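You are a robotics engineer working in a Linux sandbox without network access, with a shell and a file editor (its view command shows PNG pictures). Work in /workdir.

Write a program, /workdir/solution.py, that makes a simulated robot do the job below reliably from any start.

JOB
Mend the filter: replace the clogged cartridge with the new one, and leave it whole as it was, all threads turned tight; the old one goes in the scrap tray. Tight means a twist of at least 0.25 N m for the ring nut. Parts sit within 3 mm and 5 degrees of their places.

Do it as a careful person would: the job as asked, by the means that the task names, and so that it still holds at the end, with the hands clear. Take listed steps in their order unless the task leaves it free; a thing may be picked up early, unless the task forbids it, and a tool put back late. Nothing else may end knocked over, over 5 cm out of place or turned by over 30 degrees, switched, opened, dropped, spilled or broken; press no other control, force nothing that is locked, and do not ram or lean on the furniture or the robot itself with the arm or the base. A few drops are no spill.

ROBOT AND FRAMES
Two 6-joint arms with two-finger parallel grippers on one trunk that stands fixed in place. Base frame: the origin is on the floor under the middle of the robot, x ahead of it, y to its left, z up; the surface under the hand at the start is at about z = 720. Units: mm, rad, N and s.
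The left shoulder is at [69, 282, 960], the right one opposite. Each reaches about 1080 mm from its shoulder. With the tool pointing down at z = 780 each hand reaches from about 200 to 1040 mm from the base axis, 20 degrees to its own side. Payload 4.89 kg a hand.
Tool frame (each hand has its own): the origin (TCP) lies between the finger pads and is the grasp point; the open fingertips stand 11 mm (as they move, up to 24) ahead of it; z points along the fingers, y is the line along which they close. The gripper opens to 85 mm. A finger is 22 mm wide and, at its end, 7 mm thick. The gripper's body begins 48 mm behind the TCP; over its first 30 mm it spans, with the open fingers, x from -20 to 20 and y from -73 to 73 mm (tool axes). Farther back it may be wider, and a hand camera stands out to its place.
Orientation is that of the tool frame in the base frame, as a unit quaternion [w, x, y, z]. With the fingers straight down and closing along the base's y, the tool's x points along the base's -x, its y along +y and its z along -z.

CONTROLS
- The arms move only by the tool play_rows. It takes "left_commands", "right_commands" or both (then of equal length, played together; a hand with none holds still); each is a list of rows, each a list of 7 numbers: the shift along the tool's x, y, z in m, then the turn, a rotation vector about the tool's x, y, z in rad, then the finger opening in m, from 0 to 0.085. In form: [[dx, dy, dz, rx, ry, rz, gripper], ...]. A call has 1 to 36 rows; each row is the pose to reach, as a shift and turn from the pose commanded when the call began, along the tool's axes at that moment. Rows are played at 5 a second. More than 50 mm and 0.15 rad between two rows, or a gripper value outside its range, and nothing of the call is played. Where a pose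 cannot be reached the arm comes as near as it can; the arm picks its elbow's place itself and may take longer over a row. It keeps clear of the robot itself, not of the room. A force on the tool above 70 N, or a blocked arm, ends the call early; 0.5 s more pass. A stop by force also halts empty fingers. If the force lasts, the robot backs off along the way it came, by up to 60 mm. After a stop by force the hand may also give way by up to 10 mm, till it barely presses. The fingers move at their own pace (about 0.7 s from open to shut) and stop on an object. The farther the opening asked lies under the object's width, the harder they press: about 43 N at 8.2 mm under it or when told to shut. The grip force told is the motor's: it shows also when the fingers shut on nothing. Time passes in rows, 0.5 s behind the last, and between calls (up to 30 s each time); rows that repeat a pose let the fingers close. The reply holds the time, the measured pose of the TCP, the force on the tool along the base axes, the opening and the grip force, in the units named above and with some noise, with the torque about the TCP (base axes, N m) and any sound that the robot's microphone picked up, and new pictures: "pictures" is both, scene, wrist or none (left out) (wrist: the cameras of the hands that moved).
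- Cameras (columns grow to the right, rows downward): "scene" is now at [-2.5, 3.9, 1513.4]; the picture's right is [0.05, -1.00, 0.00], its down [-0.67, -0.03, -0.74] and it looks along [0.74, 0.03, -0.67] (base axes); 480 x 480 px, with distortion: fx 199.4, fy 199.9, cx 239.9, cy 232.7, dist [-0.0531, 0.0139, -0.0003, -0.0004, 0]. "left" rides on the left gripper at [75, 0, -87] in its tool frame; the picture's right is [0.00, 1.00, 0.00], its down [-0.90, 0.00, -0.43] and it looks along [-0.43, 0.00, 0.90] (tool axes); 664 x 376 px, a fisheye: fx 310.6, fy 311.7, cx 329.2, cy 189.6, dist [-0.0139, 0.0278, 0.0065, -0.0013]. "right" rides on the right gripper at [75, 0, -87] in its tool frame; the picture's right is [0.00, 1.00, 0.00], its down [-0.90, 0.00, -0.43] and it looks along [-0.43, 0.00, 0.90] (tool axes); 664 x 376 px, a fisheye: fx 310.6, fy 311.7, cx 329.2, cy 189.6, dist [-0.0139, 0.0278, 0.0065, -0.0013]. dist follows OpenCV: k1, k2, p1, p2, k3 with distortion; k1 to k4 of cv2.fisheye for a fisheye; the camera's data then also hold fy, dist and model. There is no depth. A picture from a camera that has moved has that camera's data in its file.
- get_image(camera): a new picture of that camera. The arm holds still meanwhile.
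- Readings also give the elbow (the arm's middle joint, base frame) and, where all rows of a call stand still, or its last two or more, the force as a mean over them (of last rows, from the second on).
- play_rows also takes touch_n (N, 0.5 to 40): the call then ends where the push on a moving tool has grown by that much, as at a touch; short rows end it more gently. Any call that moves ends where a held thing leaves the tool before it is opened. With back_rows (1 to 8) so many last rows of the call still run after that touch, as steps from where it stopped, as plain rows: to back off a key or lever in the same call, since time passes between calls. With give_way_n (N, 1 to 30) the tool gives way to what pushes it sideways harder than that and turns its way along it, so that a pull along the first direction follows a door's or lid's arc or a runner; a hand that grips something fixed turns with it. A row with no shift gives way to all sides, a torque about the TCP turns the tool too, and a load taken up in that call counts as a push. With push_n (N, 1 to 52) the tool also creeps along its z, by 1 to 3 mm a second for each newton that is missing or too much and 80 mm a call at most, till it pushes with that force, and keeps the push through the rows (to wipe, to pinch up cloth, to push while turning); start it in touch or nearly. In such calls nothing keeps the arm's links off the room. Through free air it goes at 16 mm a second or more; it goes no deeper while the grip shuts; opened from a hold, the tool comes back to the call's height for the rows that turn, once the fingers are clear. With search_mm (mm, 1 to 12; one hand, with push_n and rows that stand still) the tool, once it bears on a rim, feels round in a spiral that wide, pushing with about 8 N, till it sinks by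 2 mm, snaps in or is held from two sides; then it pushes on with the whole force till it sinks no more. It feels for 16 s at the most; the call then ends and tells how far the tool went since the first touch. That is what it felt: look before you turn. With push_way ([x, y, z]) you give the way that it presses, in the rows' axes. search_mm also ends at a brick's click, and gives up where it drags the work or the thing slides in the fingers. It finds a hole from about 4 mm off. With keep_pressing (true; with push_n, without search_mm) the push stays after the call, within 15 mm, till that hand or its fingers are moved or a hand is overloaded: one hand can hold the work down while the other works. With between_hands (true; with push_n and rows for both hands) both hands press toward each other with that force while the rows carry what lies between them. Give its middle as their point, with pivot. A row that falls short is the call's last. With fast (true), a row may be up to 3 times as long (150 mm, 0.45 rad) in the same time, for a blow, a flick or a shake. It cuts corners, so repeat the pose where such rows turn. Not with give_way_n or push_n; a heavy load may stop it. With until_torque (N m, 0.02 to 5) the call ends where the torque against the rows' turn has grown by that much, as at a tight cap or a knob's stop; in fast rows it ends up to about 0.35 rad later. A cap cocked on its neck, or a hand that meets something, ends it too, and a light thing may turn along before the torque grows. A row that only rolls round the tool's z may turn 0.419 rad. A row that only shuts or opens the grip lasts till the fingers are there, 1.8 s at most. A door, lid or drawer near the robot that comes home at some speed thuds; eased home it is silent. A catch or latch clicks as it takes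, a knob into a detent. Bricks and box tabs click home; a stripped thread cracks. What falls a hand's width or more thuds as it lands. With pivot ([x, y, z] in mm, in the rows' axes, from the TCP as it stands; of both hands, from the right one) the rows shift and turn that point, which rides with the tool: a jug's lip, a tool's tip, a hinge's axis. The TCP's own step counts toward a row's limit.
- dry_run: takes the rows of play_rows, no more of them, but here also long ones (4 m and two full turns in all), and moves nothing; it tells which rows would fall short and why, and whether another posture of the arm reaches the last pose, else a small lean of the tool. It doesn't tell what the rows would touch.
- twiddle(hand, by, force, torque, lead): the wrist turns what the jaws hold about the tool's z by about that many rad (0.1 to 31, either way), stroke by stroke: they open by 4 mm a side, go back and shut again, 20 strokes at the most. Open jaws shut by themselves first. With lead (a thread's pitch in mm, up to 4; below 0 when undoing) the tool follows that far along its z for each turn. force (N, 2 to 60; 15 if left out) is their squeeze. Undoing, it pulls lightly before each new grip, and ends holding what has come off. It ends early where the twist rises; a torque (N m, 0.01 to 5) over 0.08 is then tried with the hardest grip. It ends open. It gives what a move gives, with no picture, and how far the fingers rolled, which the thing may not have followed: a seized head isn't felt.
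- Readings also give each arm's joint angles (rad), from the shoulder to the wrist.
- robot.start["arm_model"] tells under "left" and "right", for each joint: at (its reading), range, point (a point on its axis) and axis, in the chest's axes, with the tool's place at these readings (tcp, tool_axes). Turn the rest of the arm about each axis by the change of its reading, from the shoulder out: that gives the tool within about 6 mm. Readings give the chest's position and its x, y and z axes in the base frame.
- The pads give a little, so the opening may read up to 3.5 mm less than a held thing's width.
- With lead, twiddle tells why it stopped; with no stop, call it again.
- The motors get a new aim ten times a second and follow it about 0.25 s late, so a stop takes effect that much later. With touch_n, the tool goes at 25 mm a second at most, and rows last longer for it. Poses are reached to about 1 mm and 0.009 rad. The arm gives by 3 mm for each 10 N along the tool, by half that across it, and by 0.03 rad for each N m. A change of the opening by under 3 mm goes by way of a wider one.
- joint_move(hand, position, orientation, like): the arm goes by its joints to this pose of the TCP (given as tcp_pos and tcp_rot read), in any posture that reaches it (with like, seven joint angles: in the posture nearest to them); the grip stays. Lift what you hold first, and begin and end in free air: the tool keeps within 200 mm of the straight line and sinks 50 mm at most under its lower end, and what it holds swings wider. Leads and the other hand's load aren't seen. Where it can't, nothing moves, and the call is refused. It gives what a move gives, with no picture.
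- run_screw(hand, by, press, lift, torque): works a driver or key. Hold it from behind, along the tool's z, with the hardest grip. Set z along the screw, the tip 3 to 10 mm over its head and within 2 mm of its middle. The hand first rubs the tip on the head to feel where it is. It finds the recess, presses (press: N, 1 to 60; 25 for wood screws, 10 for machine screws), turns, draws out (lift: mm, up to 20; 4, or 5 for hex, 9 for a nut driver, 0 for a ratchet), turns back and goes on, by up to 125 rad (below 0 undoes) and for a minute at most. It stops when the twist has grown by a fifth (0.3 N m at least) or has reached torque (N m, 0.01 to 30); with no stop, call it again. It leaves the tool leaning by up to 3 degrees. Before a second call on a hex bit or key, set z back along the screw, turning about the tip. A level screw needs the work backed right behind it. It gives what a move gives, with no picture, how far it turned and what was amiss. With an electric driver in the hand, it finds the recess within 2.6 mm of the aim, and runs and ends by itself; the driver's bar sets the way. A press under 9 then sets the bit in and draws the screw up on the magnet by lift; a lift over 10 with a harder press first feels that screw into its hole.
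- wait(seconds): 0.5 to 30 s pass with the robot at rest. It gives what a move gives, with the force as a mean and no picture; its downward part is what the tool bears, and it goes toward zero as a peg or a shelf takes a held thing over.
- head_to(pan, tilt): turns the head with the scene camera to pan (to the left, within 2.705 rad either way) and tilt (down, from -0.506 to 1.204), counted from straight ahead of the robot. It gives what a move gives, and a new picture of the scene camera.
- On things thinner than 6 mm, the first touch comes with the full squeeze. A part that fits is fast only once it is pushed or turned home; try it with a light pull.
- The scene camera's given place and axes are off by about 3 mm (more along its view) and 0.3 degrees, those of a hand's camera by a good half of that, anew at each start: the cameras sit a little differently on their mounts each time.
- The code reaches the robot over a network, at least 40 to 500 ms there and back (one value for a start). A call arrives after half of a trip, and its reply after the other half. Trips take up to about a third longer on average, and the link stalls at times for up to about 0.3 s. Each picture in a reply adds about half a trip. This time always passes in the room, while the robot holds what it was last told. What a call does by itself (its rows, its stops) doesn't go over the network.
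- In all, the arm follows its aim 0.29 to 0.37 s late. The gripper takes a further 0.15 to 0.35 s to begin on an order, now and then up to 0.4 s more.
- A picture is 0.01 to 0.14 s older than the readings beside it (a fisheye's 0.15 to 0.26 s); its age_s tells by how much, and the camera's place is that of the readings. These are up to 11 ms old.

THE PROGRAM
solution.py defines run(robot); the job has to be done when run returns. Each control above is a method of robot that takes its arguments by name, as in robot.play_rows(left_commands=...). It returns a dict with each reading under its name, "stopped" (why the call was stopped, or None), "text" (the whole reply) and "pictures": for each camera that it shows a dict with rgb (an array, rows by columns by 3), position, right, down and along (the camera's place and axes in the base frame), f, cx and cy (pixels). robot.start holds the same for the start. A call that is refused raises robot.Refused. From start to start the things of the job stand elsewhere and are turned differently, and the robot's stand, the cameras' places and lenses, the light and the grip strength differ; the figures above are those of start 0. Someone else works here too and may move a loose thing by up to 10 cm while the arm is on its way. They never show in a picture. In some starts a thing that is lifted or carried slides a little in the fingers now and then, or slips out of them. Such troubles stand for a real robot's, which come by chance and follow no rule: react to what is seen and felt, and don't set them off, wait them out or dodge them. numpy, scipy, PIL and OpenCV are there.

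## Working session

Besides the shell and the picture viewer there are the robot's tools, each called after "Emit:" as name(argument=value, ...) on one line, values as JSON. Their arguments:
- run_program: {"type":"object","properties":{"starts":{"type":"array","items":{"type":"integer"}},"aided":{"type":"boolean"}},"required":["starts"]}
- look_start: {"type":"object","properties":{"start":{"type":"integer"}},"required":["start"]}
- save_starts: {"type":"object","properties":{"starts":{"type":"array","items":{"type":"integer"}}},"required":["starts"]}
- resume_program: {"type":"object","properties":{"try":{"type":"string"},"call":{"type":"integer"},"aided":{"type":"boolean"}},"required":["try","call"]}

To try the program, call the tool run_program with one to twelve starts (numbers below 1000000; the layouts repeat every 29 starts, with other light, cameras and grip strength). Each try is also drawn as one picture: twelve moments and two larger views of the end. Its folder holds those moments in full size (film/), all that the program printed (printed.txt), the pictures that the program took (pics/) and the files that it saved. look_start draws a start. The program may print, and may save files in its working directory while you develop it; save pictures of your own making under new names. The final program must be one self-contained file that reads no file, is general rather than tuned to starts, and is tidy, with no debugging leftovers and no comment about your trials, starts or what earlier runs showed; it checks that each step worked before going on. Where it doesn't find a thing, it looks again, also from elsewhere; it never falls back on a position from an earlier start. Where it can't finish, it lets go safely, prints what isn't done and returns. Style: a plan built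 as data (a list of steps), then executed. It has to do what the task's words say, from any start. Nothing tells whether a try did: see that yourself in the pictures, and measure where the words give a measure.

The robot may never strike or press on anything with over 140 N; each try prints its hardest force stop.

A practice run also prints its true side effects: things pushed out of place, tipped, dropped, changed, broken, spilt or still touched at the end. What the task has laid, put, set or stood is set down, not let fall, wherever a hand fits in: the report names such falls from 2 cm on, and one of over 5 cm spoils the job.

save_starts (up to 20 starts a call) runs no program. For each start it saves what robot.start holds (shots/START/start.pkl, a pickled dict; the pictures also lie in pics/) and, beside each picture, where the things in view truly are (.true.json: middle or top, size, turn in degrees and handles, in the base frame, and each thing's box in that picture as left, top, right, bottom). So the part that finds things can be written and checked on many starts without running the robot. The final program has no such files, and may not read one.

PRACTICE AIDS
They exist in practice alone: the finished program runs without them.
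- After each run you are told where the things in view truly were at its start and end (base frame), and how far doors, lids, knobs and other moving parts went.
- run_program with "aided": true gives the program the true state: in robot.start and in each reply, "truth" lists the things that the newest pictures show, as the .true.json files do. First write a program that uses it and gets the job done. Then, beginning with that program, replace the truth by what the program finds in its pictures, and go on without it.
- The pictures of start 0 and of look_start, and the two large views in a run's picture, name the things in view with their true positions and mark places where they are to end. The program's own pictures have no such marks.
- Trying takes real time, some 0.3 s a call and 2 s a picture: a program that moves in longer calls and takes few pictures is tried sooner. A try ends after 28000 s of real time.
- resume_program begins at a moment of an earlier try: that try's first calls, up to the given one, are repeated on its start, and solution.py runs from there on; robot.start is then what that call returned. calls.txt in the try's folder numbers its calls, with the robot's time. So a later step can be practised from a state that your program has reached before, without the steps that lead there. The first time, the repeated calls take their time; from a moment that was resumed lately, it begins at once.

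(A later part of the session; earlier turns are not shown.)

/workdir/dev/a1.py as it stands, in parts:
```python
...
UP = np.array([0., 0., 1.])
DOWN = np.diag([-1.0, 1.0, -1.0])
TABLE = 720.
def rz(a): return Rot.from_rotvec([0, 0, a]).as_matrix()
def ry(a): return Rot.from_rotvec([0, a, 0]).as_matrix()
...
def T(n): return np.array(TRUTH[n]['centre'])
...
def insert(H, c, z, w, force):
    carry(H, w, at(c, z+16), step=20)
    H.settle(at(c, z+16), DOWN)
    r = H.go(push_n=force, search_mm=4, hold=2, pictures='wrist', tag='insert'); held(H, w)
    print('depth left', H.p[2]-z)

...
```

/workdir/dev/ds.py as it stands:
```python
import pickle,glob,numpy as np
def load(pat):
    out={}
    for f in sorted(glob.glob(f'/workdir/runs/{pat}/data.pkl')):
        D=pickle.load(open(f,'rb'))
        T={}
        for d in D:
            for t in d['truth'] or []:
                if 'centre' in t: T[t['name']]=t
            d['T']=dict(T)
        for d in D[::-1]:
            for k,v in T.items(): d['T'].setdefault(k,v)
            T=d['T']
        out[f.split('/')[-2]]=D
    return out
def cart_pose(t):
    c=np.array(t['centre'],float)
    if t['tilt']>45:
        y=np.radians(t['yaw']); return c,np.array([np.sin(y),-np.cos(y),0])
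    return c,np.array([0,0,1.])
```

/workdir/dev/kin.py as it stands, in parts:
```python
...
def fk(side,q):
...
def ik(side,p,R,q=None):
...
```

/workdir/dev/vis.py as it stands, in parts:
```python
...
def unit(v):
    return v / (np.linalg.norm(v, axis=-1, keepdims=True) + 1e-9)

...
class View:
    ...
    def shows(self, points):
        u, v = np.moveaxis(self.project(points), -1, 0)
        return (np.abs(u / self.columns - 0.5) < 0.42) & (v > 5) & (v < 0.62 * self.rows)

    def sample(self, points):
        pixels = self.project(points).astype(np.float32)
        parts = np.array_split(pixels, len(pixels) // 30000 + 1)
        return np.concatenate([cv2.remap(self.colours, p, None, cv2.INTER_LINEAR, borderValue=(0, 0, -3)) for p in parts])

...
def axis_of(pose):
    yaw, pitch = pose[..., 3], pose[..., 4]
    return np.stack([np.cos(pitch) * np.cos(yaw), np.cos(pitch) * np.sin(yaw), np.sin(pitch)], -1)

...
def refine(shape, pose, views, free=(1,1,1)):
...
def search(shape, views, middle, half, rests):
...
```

View /workdir/m.png

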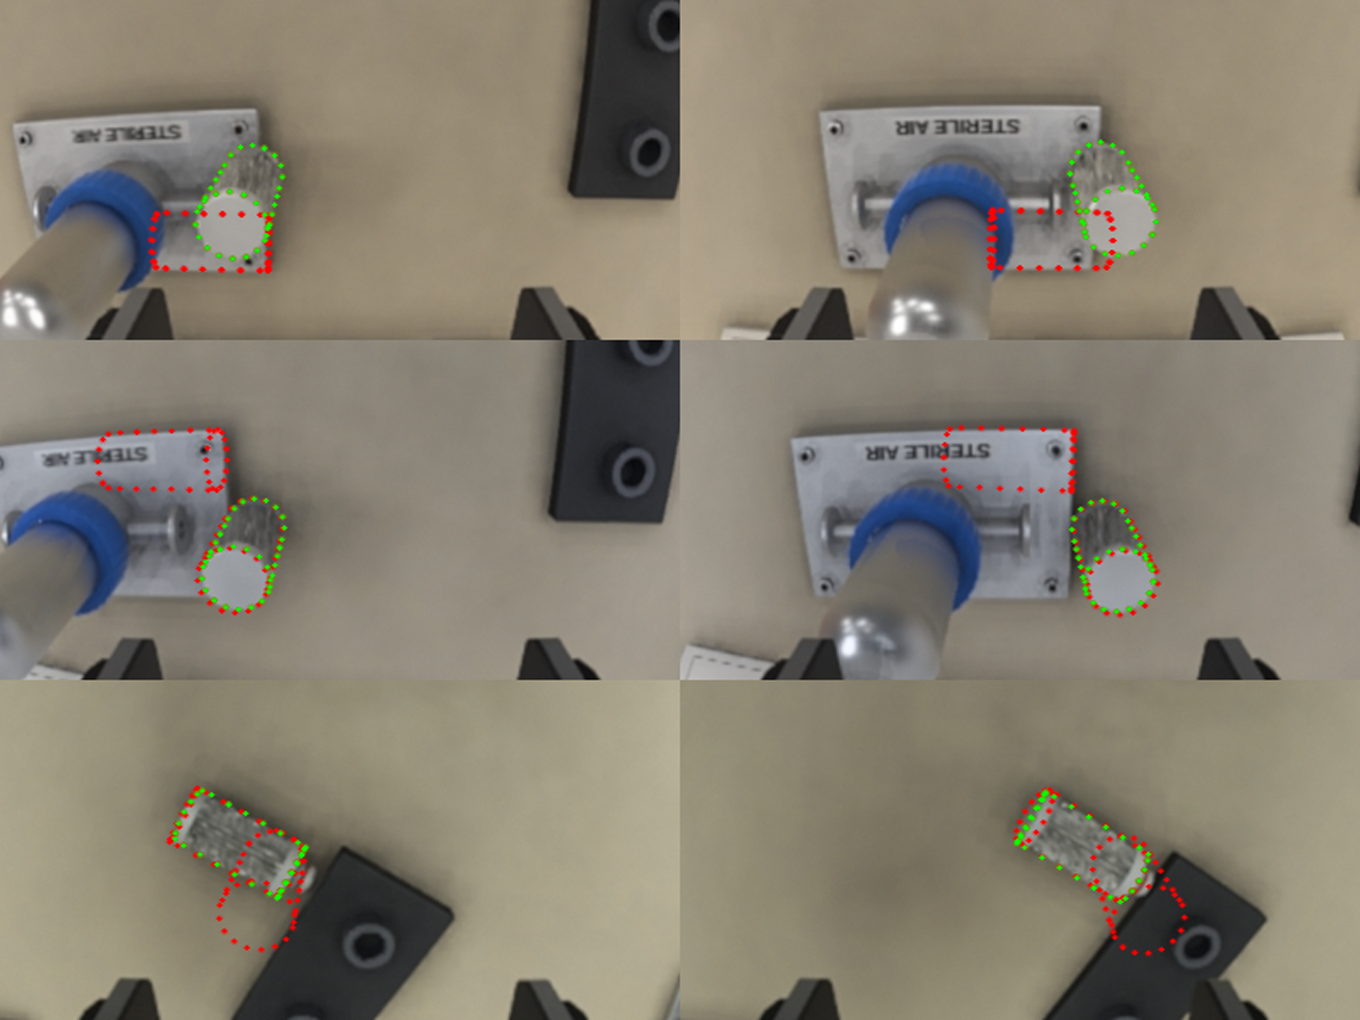

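```bash
cd /workdir && cat > dev/t4.py <<'E'
import sys,time; sys.path.insert(0,'dev')
from ds import *; from vis import *; import vis
np.set_printoptions(precision=2,suppress=True,linewidth=200)
def skin(shape,pose,v):
    c=pose[:3]; a=axis_of(pose); s=c-v.eye
    if a@s>0: a=-a
    side=unit(np.cross(s,a)); F=np.stack([side*shape.radius,np.cross(a,side)*shape.radius,a*shape.length/2])
    S=np.array([[np.sin(a), -np.cos(a), h] for a in np.linspace(-.7,.7,7) for h in np.linspace(-.6,.6,7)])
    return v.sample((c+S@F)[None])[0]
ST=[(TABLE+40.5+h,0,np.pi/2) for h in (0,8,16)]
LY=[(TABLE+14,a,0) for a in np.arange(12)*np.pi/12]
for n,D in load('013*').items():
    ds=[d for d in D if d['tag']=='look']; V=[View(d['pic']) for d in ds]
    c,a=cart_pose(ds[0]['T']['new cartridge'])
    F=search(NEW,V,c[:2],(12,12),ST if a[2] else LY); s,p=refine(NEW,F[0][1],V)
    k=np.concatenate([skin(NEW,p,v) for v in V])
    f=np.array(ds[0]['T']['filter dome']['centre'],float)
    sv=[View(d['pic']) for d in D if d['tag']=='survey' and d['cam']=='left']
    ks=np.concatenate([skin(NEW,p,v) for v in sv if v.shows(p[:3])])
    v=sv[1]; P=np.array([[f[0]+x,f[1]+y,727] for x in (-22,-18,18,25) for y in (40,45,50,55)])
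    pl=v.sample(P[None])[0]
    out=''
    if not a[2]:
        A=axis_of(p); t=np.arange(-44,45,2.)
        prof=np.max([v.sample(np.array([[p[:3]+A*x+UP*7 for x in t]]))[0,:,1] for v in V],0); out=(t[prof.argmax()],prof.max(),np.round(prof[t*t[prof.argmax()]<0].max(),2))
    print(n,'pleat u',np.percentile(k[:,0],[5,50,95]),'l',np.percentile(k[:,2],[5,50,95]),'far u',np.percentile(ks[:,0],[5,50,95]),'sd %.2f'%ks[:,2].std(),'plate',np.percentile(pl[:,0],[10,50,90]),np.median(pl[:,2]).round(2),out)
for n,D in load('012*').items():
    for tag in ('look clogged cartridge','scrapped'):
        ds=[d for d in D if d['tag']==tag]
        if not ds: continue
        v=View(ds[0]['pic']); c,a=cart_pose(ds[0]['T']['clogged cartridge']); p=np.array([*(c+6*a),0,np.pi/2])
        k=skin(OLD,p,v); s,q=refine(OLD,p,[v],(1,1,0))
        print(n,tag,np.percentile(k,[5,50,95],axis=0).T.ravel(),'%.2f'%s,q[:2]-p[:2])
E
python3 dev/t4.py
```

```text
013_start67 pleat u [-0.17 -0.16 -0.14] l [-0.36 -0.16  0.03] far u [-0.17 -0.16 -0.14] sd 0.11 plate [-0.24 -0.21 -0.2 ] -0.04 (np.float64(36.0), np.float32(0.23293468), np.float32(0.01))
013_start69 pleat u [-0.14 -0.11 -0.08] l [-0.63 -0.3  -0.11] far u [-0.12 -0.1  -0.08] sd 0.09 plate [-0.24 -0.21 -0.2 ] -0.01 
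013_start73 pleat u [-0.14 -0.11 -0.08] l [-0.42 -0.2  -0.04] far u [-0.11 -0.09 -0.07] sd 0.12 plate [-0.22 -0.21 -0.19] -0.02 
013_start75 pleat u [-0.15 -0.12 -0.1 ] l [-0.38 -0.21 -0.03] far u [-0.13 -0.1  -0.08] sd 0.09 plate [-0.23 -0.19 -0.13] 0.01 
013_start77 pleat u [-0.15 -0.13 -0.11] l [-0.49 -0.3  -0.13] far u [-0.13 -0.1  -0.09] sd 0.11 plate [-0.24 -0.22 -0.21] 0.01 
013_start78 pleat u [-0.14 -0.1  -0.08] l [-0.63 -0.5  -0.36] far u [-0.13 -0.11 -0.08] sd 0.09 plate [-0.22 -0.21 -0.18] 0.04 
013_start79 pleat u [-0.17 -0.15 -0.14] l [-0.27 -0.09  0.09] far u [-0.16 -0.15 -0.14] sd 0.09 plate [-0.22 -0.21 -0.19] -0.05 (np.float64(34.0), np.float32(0.3376326), np.float32(0.02))
013_start80 pleat u [-0.16 -0.15 -0.14] l [-0.43 -0.16  0.03] far u [-0.16 -0.15 -0.14] sd 0.11 plate [-0.23 -0.21 -0.2 ] 0.01 (np.float64(38.0), np.float32(0.31076604), np.float32(-0.03))
013_start82 pleat u [-0.12 -0.09 -0.06] l [-0.61 -0.4  -0.16] far u [-0.12 -0.09 -0.07] sd 0.09 plate [-0.22 -0.21 -0.2 ] -0.04 
013_start84 pleat u [-0.16 -0.12 -0.1 ] l [-0.73 -0.41 -0.15] far u [-0.14 -0.11 -0.1 ] sd 0.15 plate [-0.23 -0.21 -0.19] -0.03 
013_start85 pleat u [-0.13 -0.1  -0.08] l [-0.7  -0.45 -0.25] far u [-0.12 -0.1  -0.07] sd 0.18 plate [-0.23 -0.23 -0.21] -0.02 
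013_start96 pleat u [-0.16 -0.15 -0.14] l [-0.42 -0.22  0.05] far u [-0.16 -0.15 -0.14] sd 0.10 plate [-0.24 -0.24 -0.22] -0.02 (np.float64(32.0), np.float32(0.16658615), np.float32(0.01))
012_start1 look clogged cartridge [-0.11  0.27  0.32 -0.03  0.11  0.13 -1.29 -1.05 -0.1 ] 0.54 [-3.75  1.75]
012_start1 scrapped [-0.03  0.37  0.51  0.04  0.23  0.31 -1.34 -1.22 -0.15] 0.91 [-2.   1.5]
012_start3 look clogged cartridge [ 0.01  0.26  0.32  0.01  0.12  0.13 -1.26 -1.08 -0.66] 0.57 [-1.75  0.75]
012_start3 scrapped [-0.    0.35  0.48  0.07  0.21  0.3  -1.43 -1.29 -0.46] 0.86 [-0.75  1.75]
012_start4 look clogged cartridge [-0.16  0.29  0.35 -0.06  0.12  0.14 -1.29 -1.07  0.06] 0.57 [-2.   0.5]
012_start4 scrapped [-0.15  0.4   0.53 -0.03  0.24  0.34 -1.43 -1.24  0.15] 0.83 [-2.75  1.25]
012_start5 look clogged cartridge [-0.15  0.28  0.32 -0.05  0.11  0.14 -1.21 -1.03 -0.22] 0.56 [-0.5 -2. ]
012_start5 scrapped [ 0.04  0.36  0.46  0.11  0.2   0.47 -1.36 -1.2  -0.45] 0.87 [ 1.5  -1.25]
012_start6 look clogged cartridge [-0.04  0.29  0.34 -0.    0.12  0.15 -1.33 -1.2  -0.71] 0.59 [1. 0.]
012_start6 scrapped [ 0.05  0.42  0.58  0.13  0.27  0.39 -1.5  -1.33 -0.69] 0.83 [-0.75 -0.5 ]
```

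```bash
cd /workdir && cat dev/kin.py; python3 - <<'E'
import pickle,numpy as np
s=pickle.load(open('shots/0/start.pkl','rb'))
for side in ('left','right'):
    m=s['arm_model'][side]
    js=m['joints'] if isinstance(m,dict) and 'joints' in m else m
    print([ (j['at'],j['range']) for j in js])
E
grep -h -E "insert:|depth left|turned|pull:" runs/012_start*/printed.txt | cut -c1-200 | sed 's/  */ /g; s/stopped in row//'; head -c 1500 runs/012_start1/calls.txt
```

```text
import pickle, numpy as np
from scipy.spatial.transform import Rotation as Rot
exec(open('/workdir/dev/base.py').read())
S=pickle.load(open('/workdir/shots/0/start.pkl','rb'))
def fk(side,q):
    m=S['arm_model'][side]; R=np.eye(3); t=np.zeros(3); pts=[]; axs=[]
    for i in range(7):
        p=np.array(m['point'][i]); a=np.array(m['axis'][i])
        pts.append(R@p+t+[0,0,960]); 
        if i==2: axs.append(np.zeros(3)); continue
        a=a/np.linalg.norm(a); axs.append(R@a)
        Q=Rot.from_rotvec(a*(q[i]-m['at'][i])).as_matrix()
        t=R@(p-Q@p)+t; R=R@Q
    return R@np.array(m['tcp'])+t+[0,0,960], R@np.array(m['tool_axes']).T, np.array(pts), np.array(axs)
def ik(side,p,R,q=None):
    q=np.array(S['arm_model'][side]['at'] if q is None else q,float)
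    for it in range(200):
        p0,R0,pts,axs=fk(side,q)
        e=np.r_[(p-p0)/300,Rot.from_matrix(R@R0.T).as_rotvec()]
        if np.linalg.norm(e)<1e-4: break
        J=np.vstack([np.cross(axs,p0-pts).T/300,axs.T])
        d=J.T@np.linalg.solve(J@J.T+1e-4*np.eye(6),e)
        q+=d*min(1,0.2/np.abs(d).max())
    return q,np.linalg.norm(e)
if __name__=='__main__':
  for side in ['right','left']:
    for y in (-15,85):
      for th in (50,):
        q=None; print(side,y,th)
        sg=1 if side=='right' else -1
        for az in range(-75,136,15):
            R=rz(np.radians(az*sg))@ry(-np.radians(th))@DOWN
            p=np.array([632,y,772.])-R[:,2]*10
            q,e=ik(side,p,R,q)
            _,_,pts,_=fk(side,q)
            print(az*sg,np.round(q,2),round(e,3),np.round(pts[4]),np.round(pts[5]),np.round(pts[6]))
[128] r pull: p=[629.8 27.9 786.2] az=1.299 F=[-0.4 -0.4 -8.3] M=[-0.01 -0.33 0.01] op=55.5 gf=35.1 
[138] r pull: p=[629.8 28.3 789.6] az=1.301 F=[ 0.1 -0.6 -0.5] M=[ 0.02 0. -0.03] op=55.4 gf=39.1 
[148] r pull: p=[629.3 27.4 791.6] az=1.303 F=[ 0. -0.2 0.1] M=[-0.02 -0.08 0.01] op=56.1 gf=39.6 
[117] r pull: p=[629.8 77.2 785.7] az=1.302 F=[ -0.5 -3. -14.8] M=[ 0.02 -0.08 0.06] op=54.7 gf=20.8 
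[127] r pull: p=[630.2 77.4 791.3] az=1.298 F=[ 0.1 0. -0.1] M=[ 0.02 -0.02 -0.01] op=55.1 gf=17.5 
[195] l insert: p=[631.7 85.2 813.8] az=0.006 F=[-1.2 0.2 0.8] M=[-0.02 -0.01 0.07] op=27.6 gf=16.9 ['heard: snap', ' 2 (left hand): it sank and bears again, or is held from two side
depth left -4.2000000000000455
[225] r insert: p=[631.7 83.9 828.6] az=-0.008 F=[0.1 0.3 1.3] M=[-0.06 -0.03 -0.01] op=39.8 gf=18.3 [' 2 (right hand): it sank and bears again, or is held from two sides; the commanded
depth left -1.3999999999999773
turned 18.92239075384115
[124] r pull: p=[629.9 78. 785.8] az=1.306 F=[ 3.1 -2.5 -7.5] M=[ 0.01 -0.03 -0.03] op=55.3 gf=33.7 
[134] r pull: p=[629.9 77.5 791.8] az=1.297 F=[-0.5 0.7 0.1] M=[0.01 0.06 0. ] op=55.7 gf=34.5 
[205] l insert: p=[632.4 85. 818.1] az=-0.000 F=[0. 0.6 2. ] M=[ 0.03 -0.04 0.03] op=27.4 gf=41.5 ['heard: snap', ' 2 (left hand): it sank and bears again, or is held from two sides;
depth left 0.10000000000002274
[235] r insert: p=[631.4 83.8 830.2] az=-0.004 F=[ 0.9 0.3 -2.1] M=[ 0.05 -0.1 -0.04] op=40.0 gf=37.6 [' 2 (right hand): it sank and bears again, or is held from two sides; the comman
depth left 0.20000000000004547
turned 18.98866274463078
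[127] r pull: p=[629.9 77.8 787.4] az=1.306 F=[-1. 2.2 -7.4] M=[ 0.06 -0.02 0.04] op=55.1 gf=22.1 
[138] r pull: p=[629.9 77.7 790.4] az=1.302 F=[ 2.4 3.2 -0.6] M=[ 0.04 -0.01 -0.02] op=55.4 gf=22.6 
[216] l insert: p=[631.8 85. 818.3] az=-0.000 F=[-1.5 0.2 2.2] M=[ 0.02 -0.02 0.01] op=26.6 gf=26.9 ['heard: snap', ' 2 (left hand): it sank and bears again, or is held from two sid
depth left 0.2999999999999545
[251] r insert: p=[633. 86.7 830.2] az=0.000 F=[-0.5 -1. 1.3] M=[ 0.02 0. -0.02] op=40.0 gf=23.1 [' 2 (right hand): it sank and bears again, or is held from two sides; the command
depth left 0.20000000000004547
turned 18.93800219935215
[122] r pull: p=[630. 27.1 786.1] az=1.301 F=[ -1.3 -1.1 -11.4] M=[ 0. -0.05 0.02] op=55.3 gf=21.6 
[132] r pull: p=[629.9 27.9 790.5] az=1.300 F=[ 0.1 0.7 -0.6] M=[-0.01 0.01 -0.02] op=55.5 gf=23.9 
[203] l insert: p=[632.1 34.9 814.3] az=-0.000 F=[-2.1 0.6 0.4] M=[ 0. -0.02 -0.02] op=27.7 gf=21.3 ['heard: snap', ' 2 (left hand): it sank and bears again, or is held from two sid
depth left -3.7000000000000455
[240] r insert: p=[633. 36.6 827.1] az=0.008 F=[ 0. -0.3 1.1] M=[ 0.01 -0.01 0.02] op=40.3 gf=22.6 [' 2 (right hand): it sank and bears again, or is held from two sides; the command
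depth left -2.8999999999999773
turned 18.891559959699144
[126] r pull: p=[630.3 77.9 785.2] az=1.300 F=[ -1.1 -2.8 -15. ] M=[ 0.05 -0.06 -0.04] op=54.8 gf=41.5 
[136] r pull: p=[629.6 78.1 790.9] az=1.302 F=[-0.3 0. 0.3] M=[ 0.01 -0.01 0.02] op=55.2 gf=34.2 
[213] l insert: p=[632.8 86.9 819.1] az=0.005 F=[-3. -0.8 0.6] M=[0.05 0.02 0. ] op=27.5 gf=40.7 ['heard: snap', ' 2 (left hand): it sank and bears again, or is held from two sides; 
depth left 1.1000000000000227
[255] r insert: p=[632.6 84.2 829.8] az=0.006 F=[-0.8 4.9 6.6] M=[ 0.13 0.03 -0.03] op=40.3 gf=37.9 
depth left -0.20000000000004547
turned 18.845367418348992
1 1.4 s play_rows
2 3.5 s play_rows
3 5.2 s play_rows
4 6.9 s play_rows
5 8.7 s play_rows
6 10.2 s play_rows
7 12.4 s play_rows
8 16.8 s play_rows
9 18.5 s play_rows
10 20.1 s play_rows
11 24.6 s play_rows
12 26.2 s play_rows
13 28.3 s play_rows
14 32.4 s play_rows
15 36.8 s play_rows
16 41.0 s play_rows
17 45.1 s play_rows
18 49.1 s play_rows
19 53.1 s play_rows
20 57.4 s play_rows
21 61.9 s play_rows
22 65.9 s play_rows
23 70.3 s play_rows
24 74.4 s play_rows
25 78.4 s play_rows
26 82.7 s play_rows
27 87.1 s play_rows
28 91.2 s play_rows
29 95.2 s play_rows
30 99.4 s play_rows
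31 103.5 s play_rows
32 107.7 s play_rows
33 111.7 s play_rows
34 115.8 s play_rows
35 117.0 s play_rows
36 121.9 s play_rows
37 126.1 s play_rows
38 127.3 s play_rows
39 128.4 s play_rows
40 130.6 s play_rows
41 133.8 s play_rows
42 135.3 s play_rows
43 136.5 s play_rows
44 138.2 s play_rows
45 139.2 s play_rows
46 140.8 s play_rows
47 142.5 s play_rows
48 143.8 s play_rows
49 145.6 s play_rows
50 147.3 s play_rows
51 148.9 s play_rows
52 150.3 s play_rows
53 152.0 s play_rows
54 154.5 s play_rows
55 155.7 s play_rows
56 157.2 s play_rows
57 158.2 s play_rows
58 159.9 s play_rows
59 161.7 s play_rows
60 163.0 s play_rows
61 165.4 s play_rows
62 166.9 s play_rows
63 168.5 s play_rows
64 169.9 s play_rows
65 171.6 s play_rows
66 172.9 s play_rows
67 174.7 s play_rows
68 176.5 s play_rows
69 177.8 s play_rows
70 179.2 s play_rows
71 180.3 s play_rows
72 181.9 s play_rows
73 183.0 s play_rows
74 184.2 s Traceback (most recent call last):
  File "<stdin>", line 6, in <module>
TypeError: string indices must be integers, not 'str'
```

```bash
cd /workdir && cat > dev/t5.py <<'E'
import sys; sys.path.insert(0,'dev')
from kin import *
np.set_printoptions(precision=2,suppress=True,linewidth=200)
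for s in ('left','right'): print(S['arm_model'][s]['range'])
def F(az,sl): return rz(np.radians(az))@ry(-np.radians(sl))@DOWN
def path(side,name,L):
    q=None
    for p,az,sl in L:
        q,e=ik(side,np.array(p,float),F(az,sl),q); _,_,pts,_=fk(side,q)
        print(name,p,az,sl,q,round(e,3),np.round(pts[4]),np.round(pts[5]),np.round(pts[6]))
path('left','lay',[((470,165,750),a,0) for a in (0,60,120,170)])
path('left','lay',[((470,165,750),a,0) for a in (0,-60,-120,-170)])
path('left','regrip',[((490,165,747),0,-20),((490,165,747),0,-45),((490,165,747),25,-45),((490,165,747),-25,-45),((490,165,880),0,0),((620,35,823),0,45),((620,35,823),-20,45)])
path('right','old',[((620,35,820),0,25),((620,35,820),0,52),((557,-245,757),0,0),((557,-245,757),0,-28)])
path('right','nut',[((626,35,780),a,52) for a in (20,50,83,90)])
E
python3 dev/t5.py
```

```text
[[-2.96706, 2.96706], [-1.65806, 1.95477], [0.0, 0.0], [0.03491, 2.86234], [-1.15192, 4.76475], [-2.96706, 2.96706], [-3.05433, 3.05433]]
[[-2.96706, 2.96706], [-1.65806, 1.95477], [0.0, 0.0], [0.03491, 2.86234], [-1.15192, 4.76475], [-2.96706, 2.96706], [-3.05433, 3.05433]]
lay (470, 165, 750) 0 0 [0.28 0.45 0.   2.22 2.67 1.57 0.28] 0.0 [408. 314. 992.] [374. 192. 992.] [470. 165. 892.]
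lay (470, 165, 750) 60 0 [0.28 0.45 0.   2.22 2.67 1.57 1.32] 0.0 [408. 314. 992.] [374. 192. 992.] [470. 165. 892.]
lay (470, 165, 750) 120 0 [0.28 0.45 0.   2.22 2.67 1.57 2.37] 0.0 [408. 314. 992.] [374. 192. 992.] [470. 165. 892.]
lay (470, 165, 750) 170 0 [0.28 0.45 0.   2.22 2.67 1.57 3.24] 0.0 [408. 314. 992.] [374. 192. 992.] [470. 165. 892.]
lay (470, 165, 750) 0 0 [0.28 0.45 0.   2.22 2.67 1.57 0.28] 0.0 [408. 314. 992.] [374. 192. 992.] [470. 165. 892.]
lay (470, 165, 750) -60 0 [ 0.28  0.45  0.    2.22  2.67  1.57 -0.77] 0.0 [408. 314. 992.] [374. 192. 992.] [470. 165. 892.]
lay (470, 165, 750) -120 0 [ 0.28  0.45  0.    2.22  2.67  1.57 -1.82] 0.0 [408. 314. 992.] [374. 192. 992.] [470. 165. 892.]
lay (470, 165, 750) -170 0 [ 0.28  0.45  0.    2.22  2.67  1.57 -2.69] 0.0 [408. 314. 992.] [374. 192. 992.] [470. 165. 892.]
regrip (490, 165, 747) 0 -20 [0.23 0.56 0.   1.93 2.15 1.49 0.21] 0.0 [ 509.  310. 1008.] [ 481.  186. 1008.] [539. 165. 881.]
regrip (490, 165, 747) 0 -45 [0.19 0.76 0.   1.6  1.59 1.43 0.14] 0.0 [616. 303. 988.] [591. 179. 988.] [590. 165. 847.]
regrip (490, 165, 747) 25 -45 [0.08 0.7  0.   1.75 1.74 1.21 0.38] 0.0 [580. 370. 984.] [570. 244. 984.] [581. 207. 847.]
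regrip (490, 165, 747) -25 -45 [ 0.31  0.79  0.    1.54  1.55  1.66 -0.09] 0.0 [616. 235. 989.] [577. 114. 989.] [581. 123. 847.]
regrip (490, 165, 880) 0 0 [0.26 0.2  0.   2.08 2.28 1.57 0.26] 0.0 [ 427.  314. 1122.] [ 393.  191. 1122.] [ 490.  165. 1022.]
regrip (620, 35, 823) 0 45 [0.53 0.72 0.   1.96 3.39 1.94 0.4 ] 0.0 [448. 183. 929.] [384.  73. 929.] [520.  35. 923.]
regrip (620, 35, 823) -20 45 [0.42 0.7  0.   2.04 3.53 1.62 0.05] 0.0 [447. 238. 924.] [395. 123. 924.] [526.  69. 923.]
old (620, 35, 820) 0 25 [0.57 0.69 0.   1.7  2.76 1.8  0.53] 0.0 [ 508. -122. 1003.] [ 439.  -16. 1003.] [560.  35. 949.]
old (620, 35, 820) 0 52 [0.66 0.84 0.   1.81 3.44 2.07 0.44] 0.0 [ 451. -108.  898.] [374.  -8. 898.] [508.  35. 908.]
old (557, -245, 757) 0 0 [0.08 0.5  0.   2.09 2.59 1.57 0.08] 0.0 [ 468. -380.  999.] [ 457. -253.  999.] [ 557. -245.  899.]
old (557, -245, 757) 0 -28 [0.07 0.65 0.   1.71 1.88 1.54 0.06] 0.0 [ 591. -378. 1018.] [ 583. -251. 1018.] [ 624. -245.  882.]
nut (626, 35, 780) 20 52 [0.54 0.91 0.   1.88 3.69 1.72 0.12] 0.0 [ 459. -171.  851.] [393. -62. 851.] [521.  -3. 868.]
nut (626, 35, 780) 50 52 [ 0.36  0.89  0.    1.92  3.66  1.17 -0.34] 0.0 [ 485. -253.  855.] [ 441. -135.  855.] [554. -51. 868.]
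nut (626, 35, 780) 83 52 [ 0.23  0.86  0.    1.82  3.09  0.74 -1.03] 0.0 [ 543. -299.  889.] [ 514. -175.  889.] [612. -76. 868.]
nut (626, 35, 780) 90 52 [ 0.22  0.85  0.    1.77  2.89  0.69 -1.22] 0.0 [ 560. -301.  902.] [ 532. -177.  902.] [626. -77. 868.]
```

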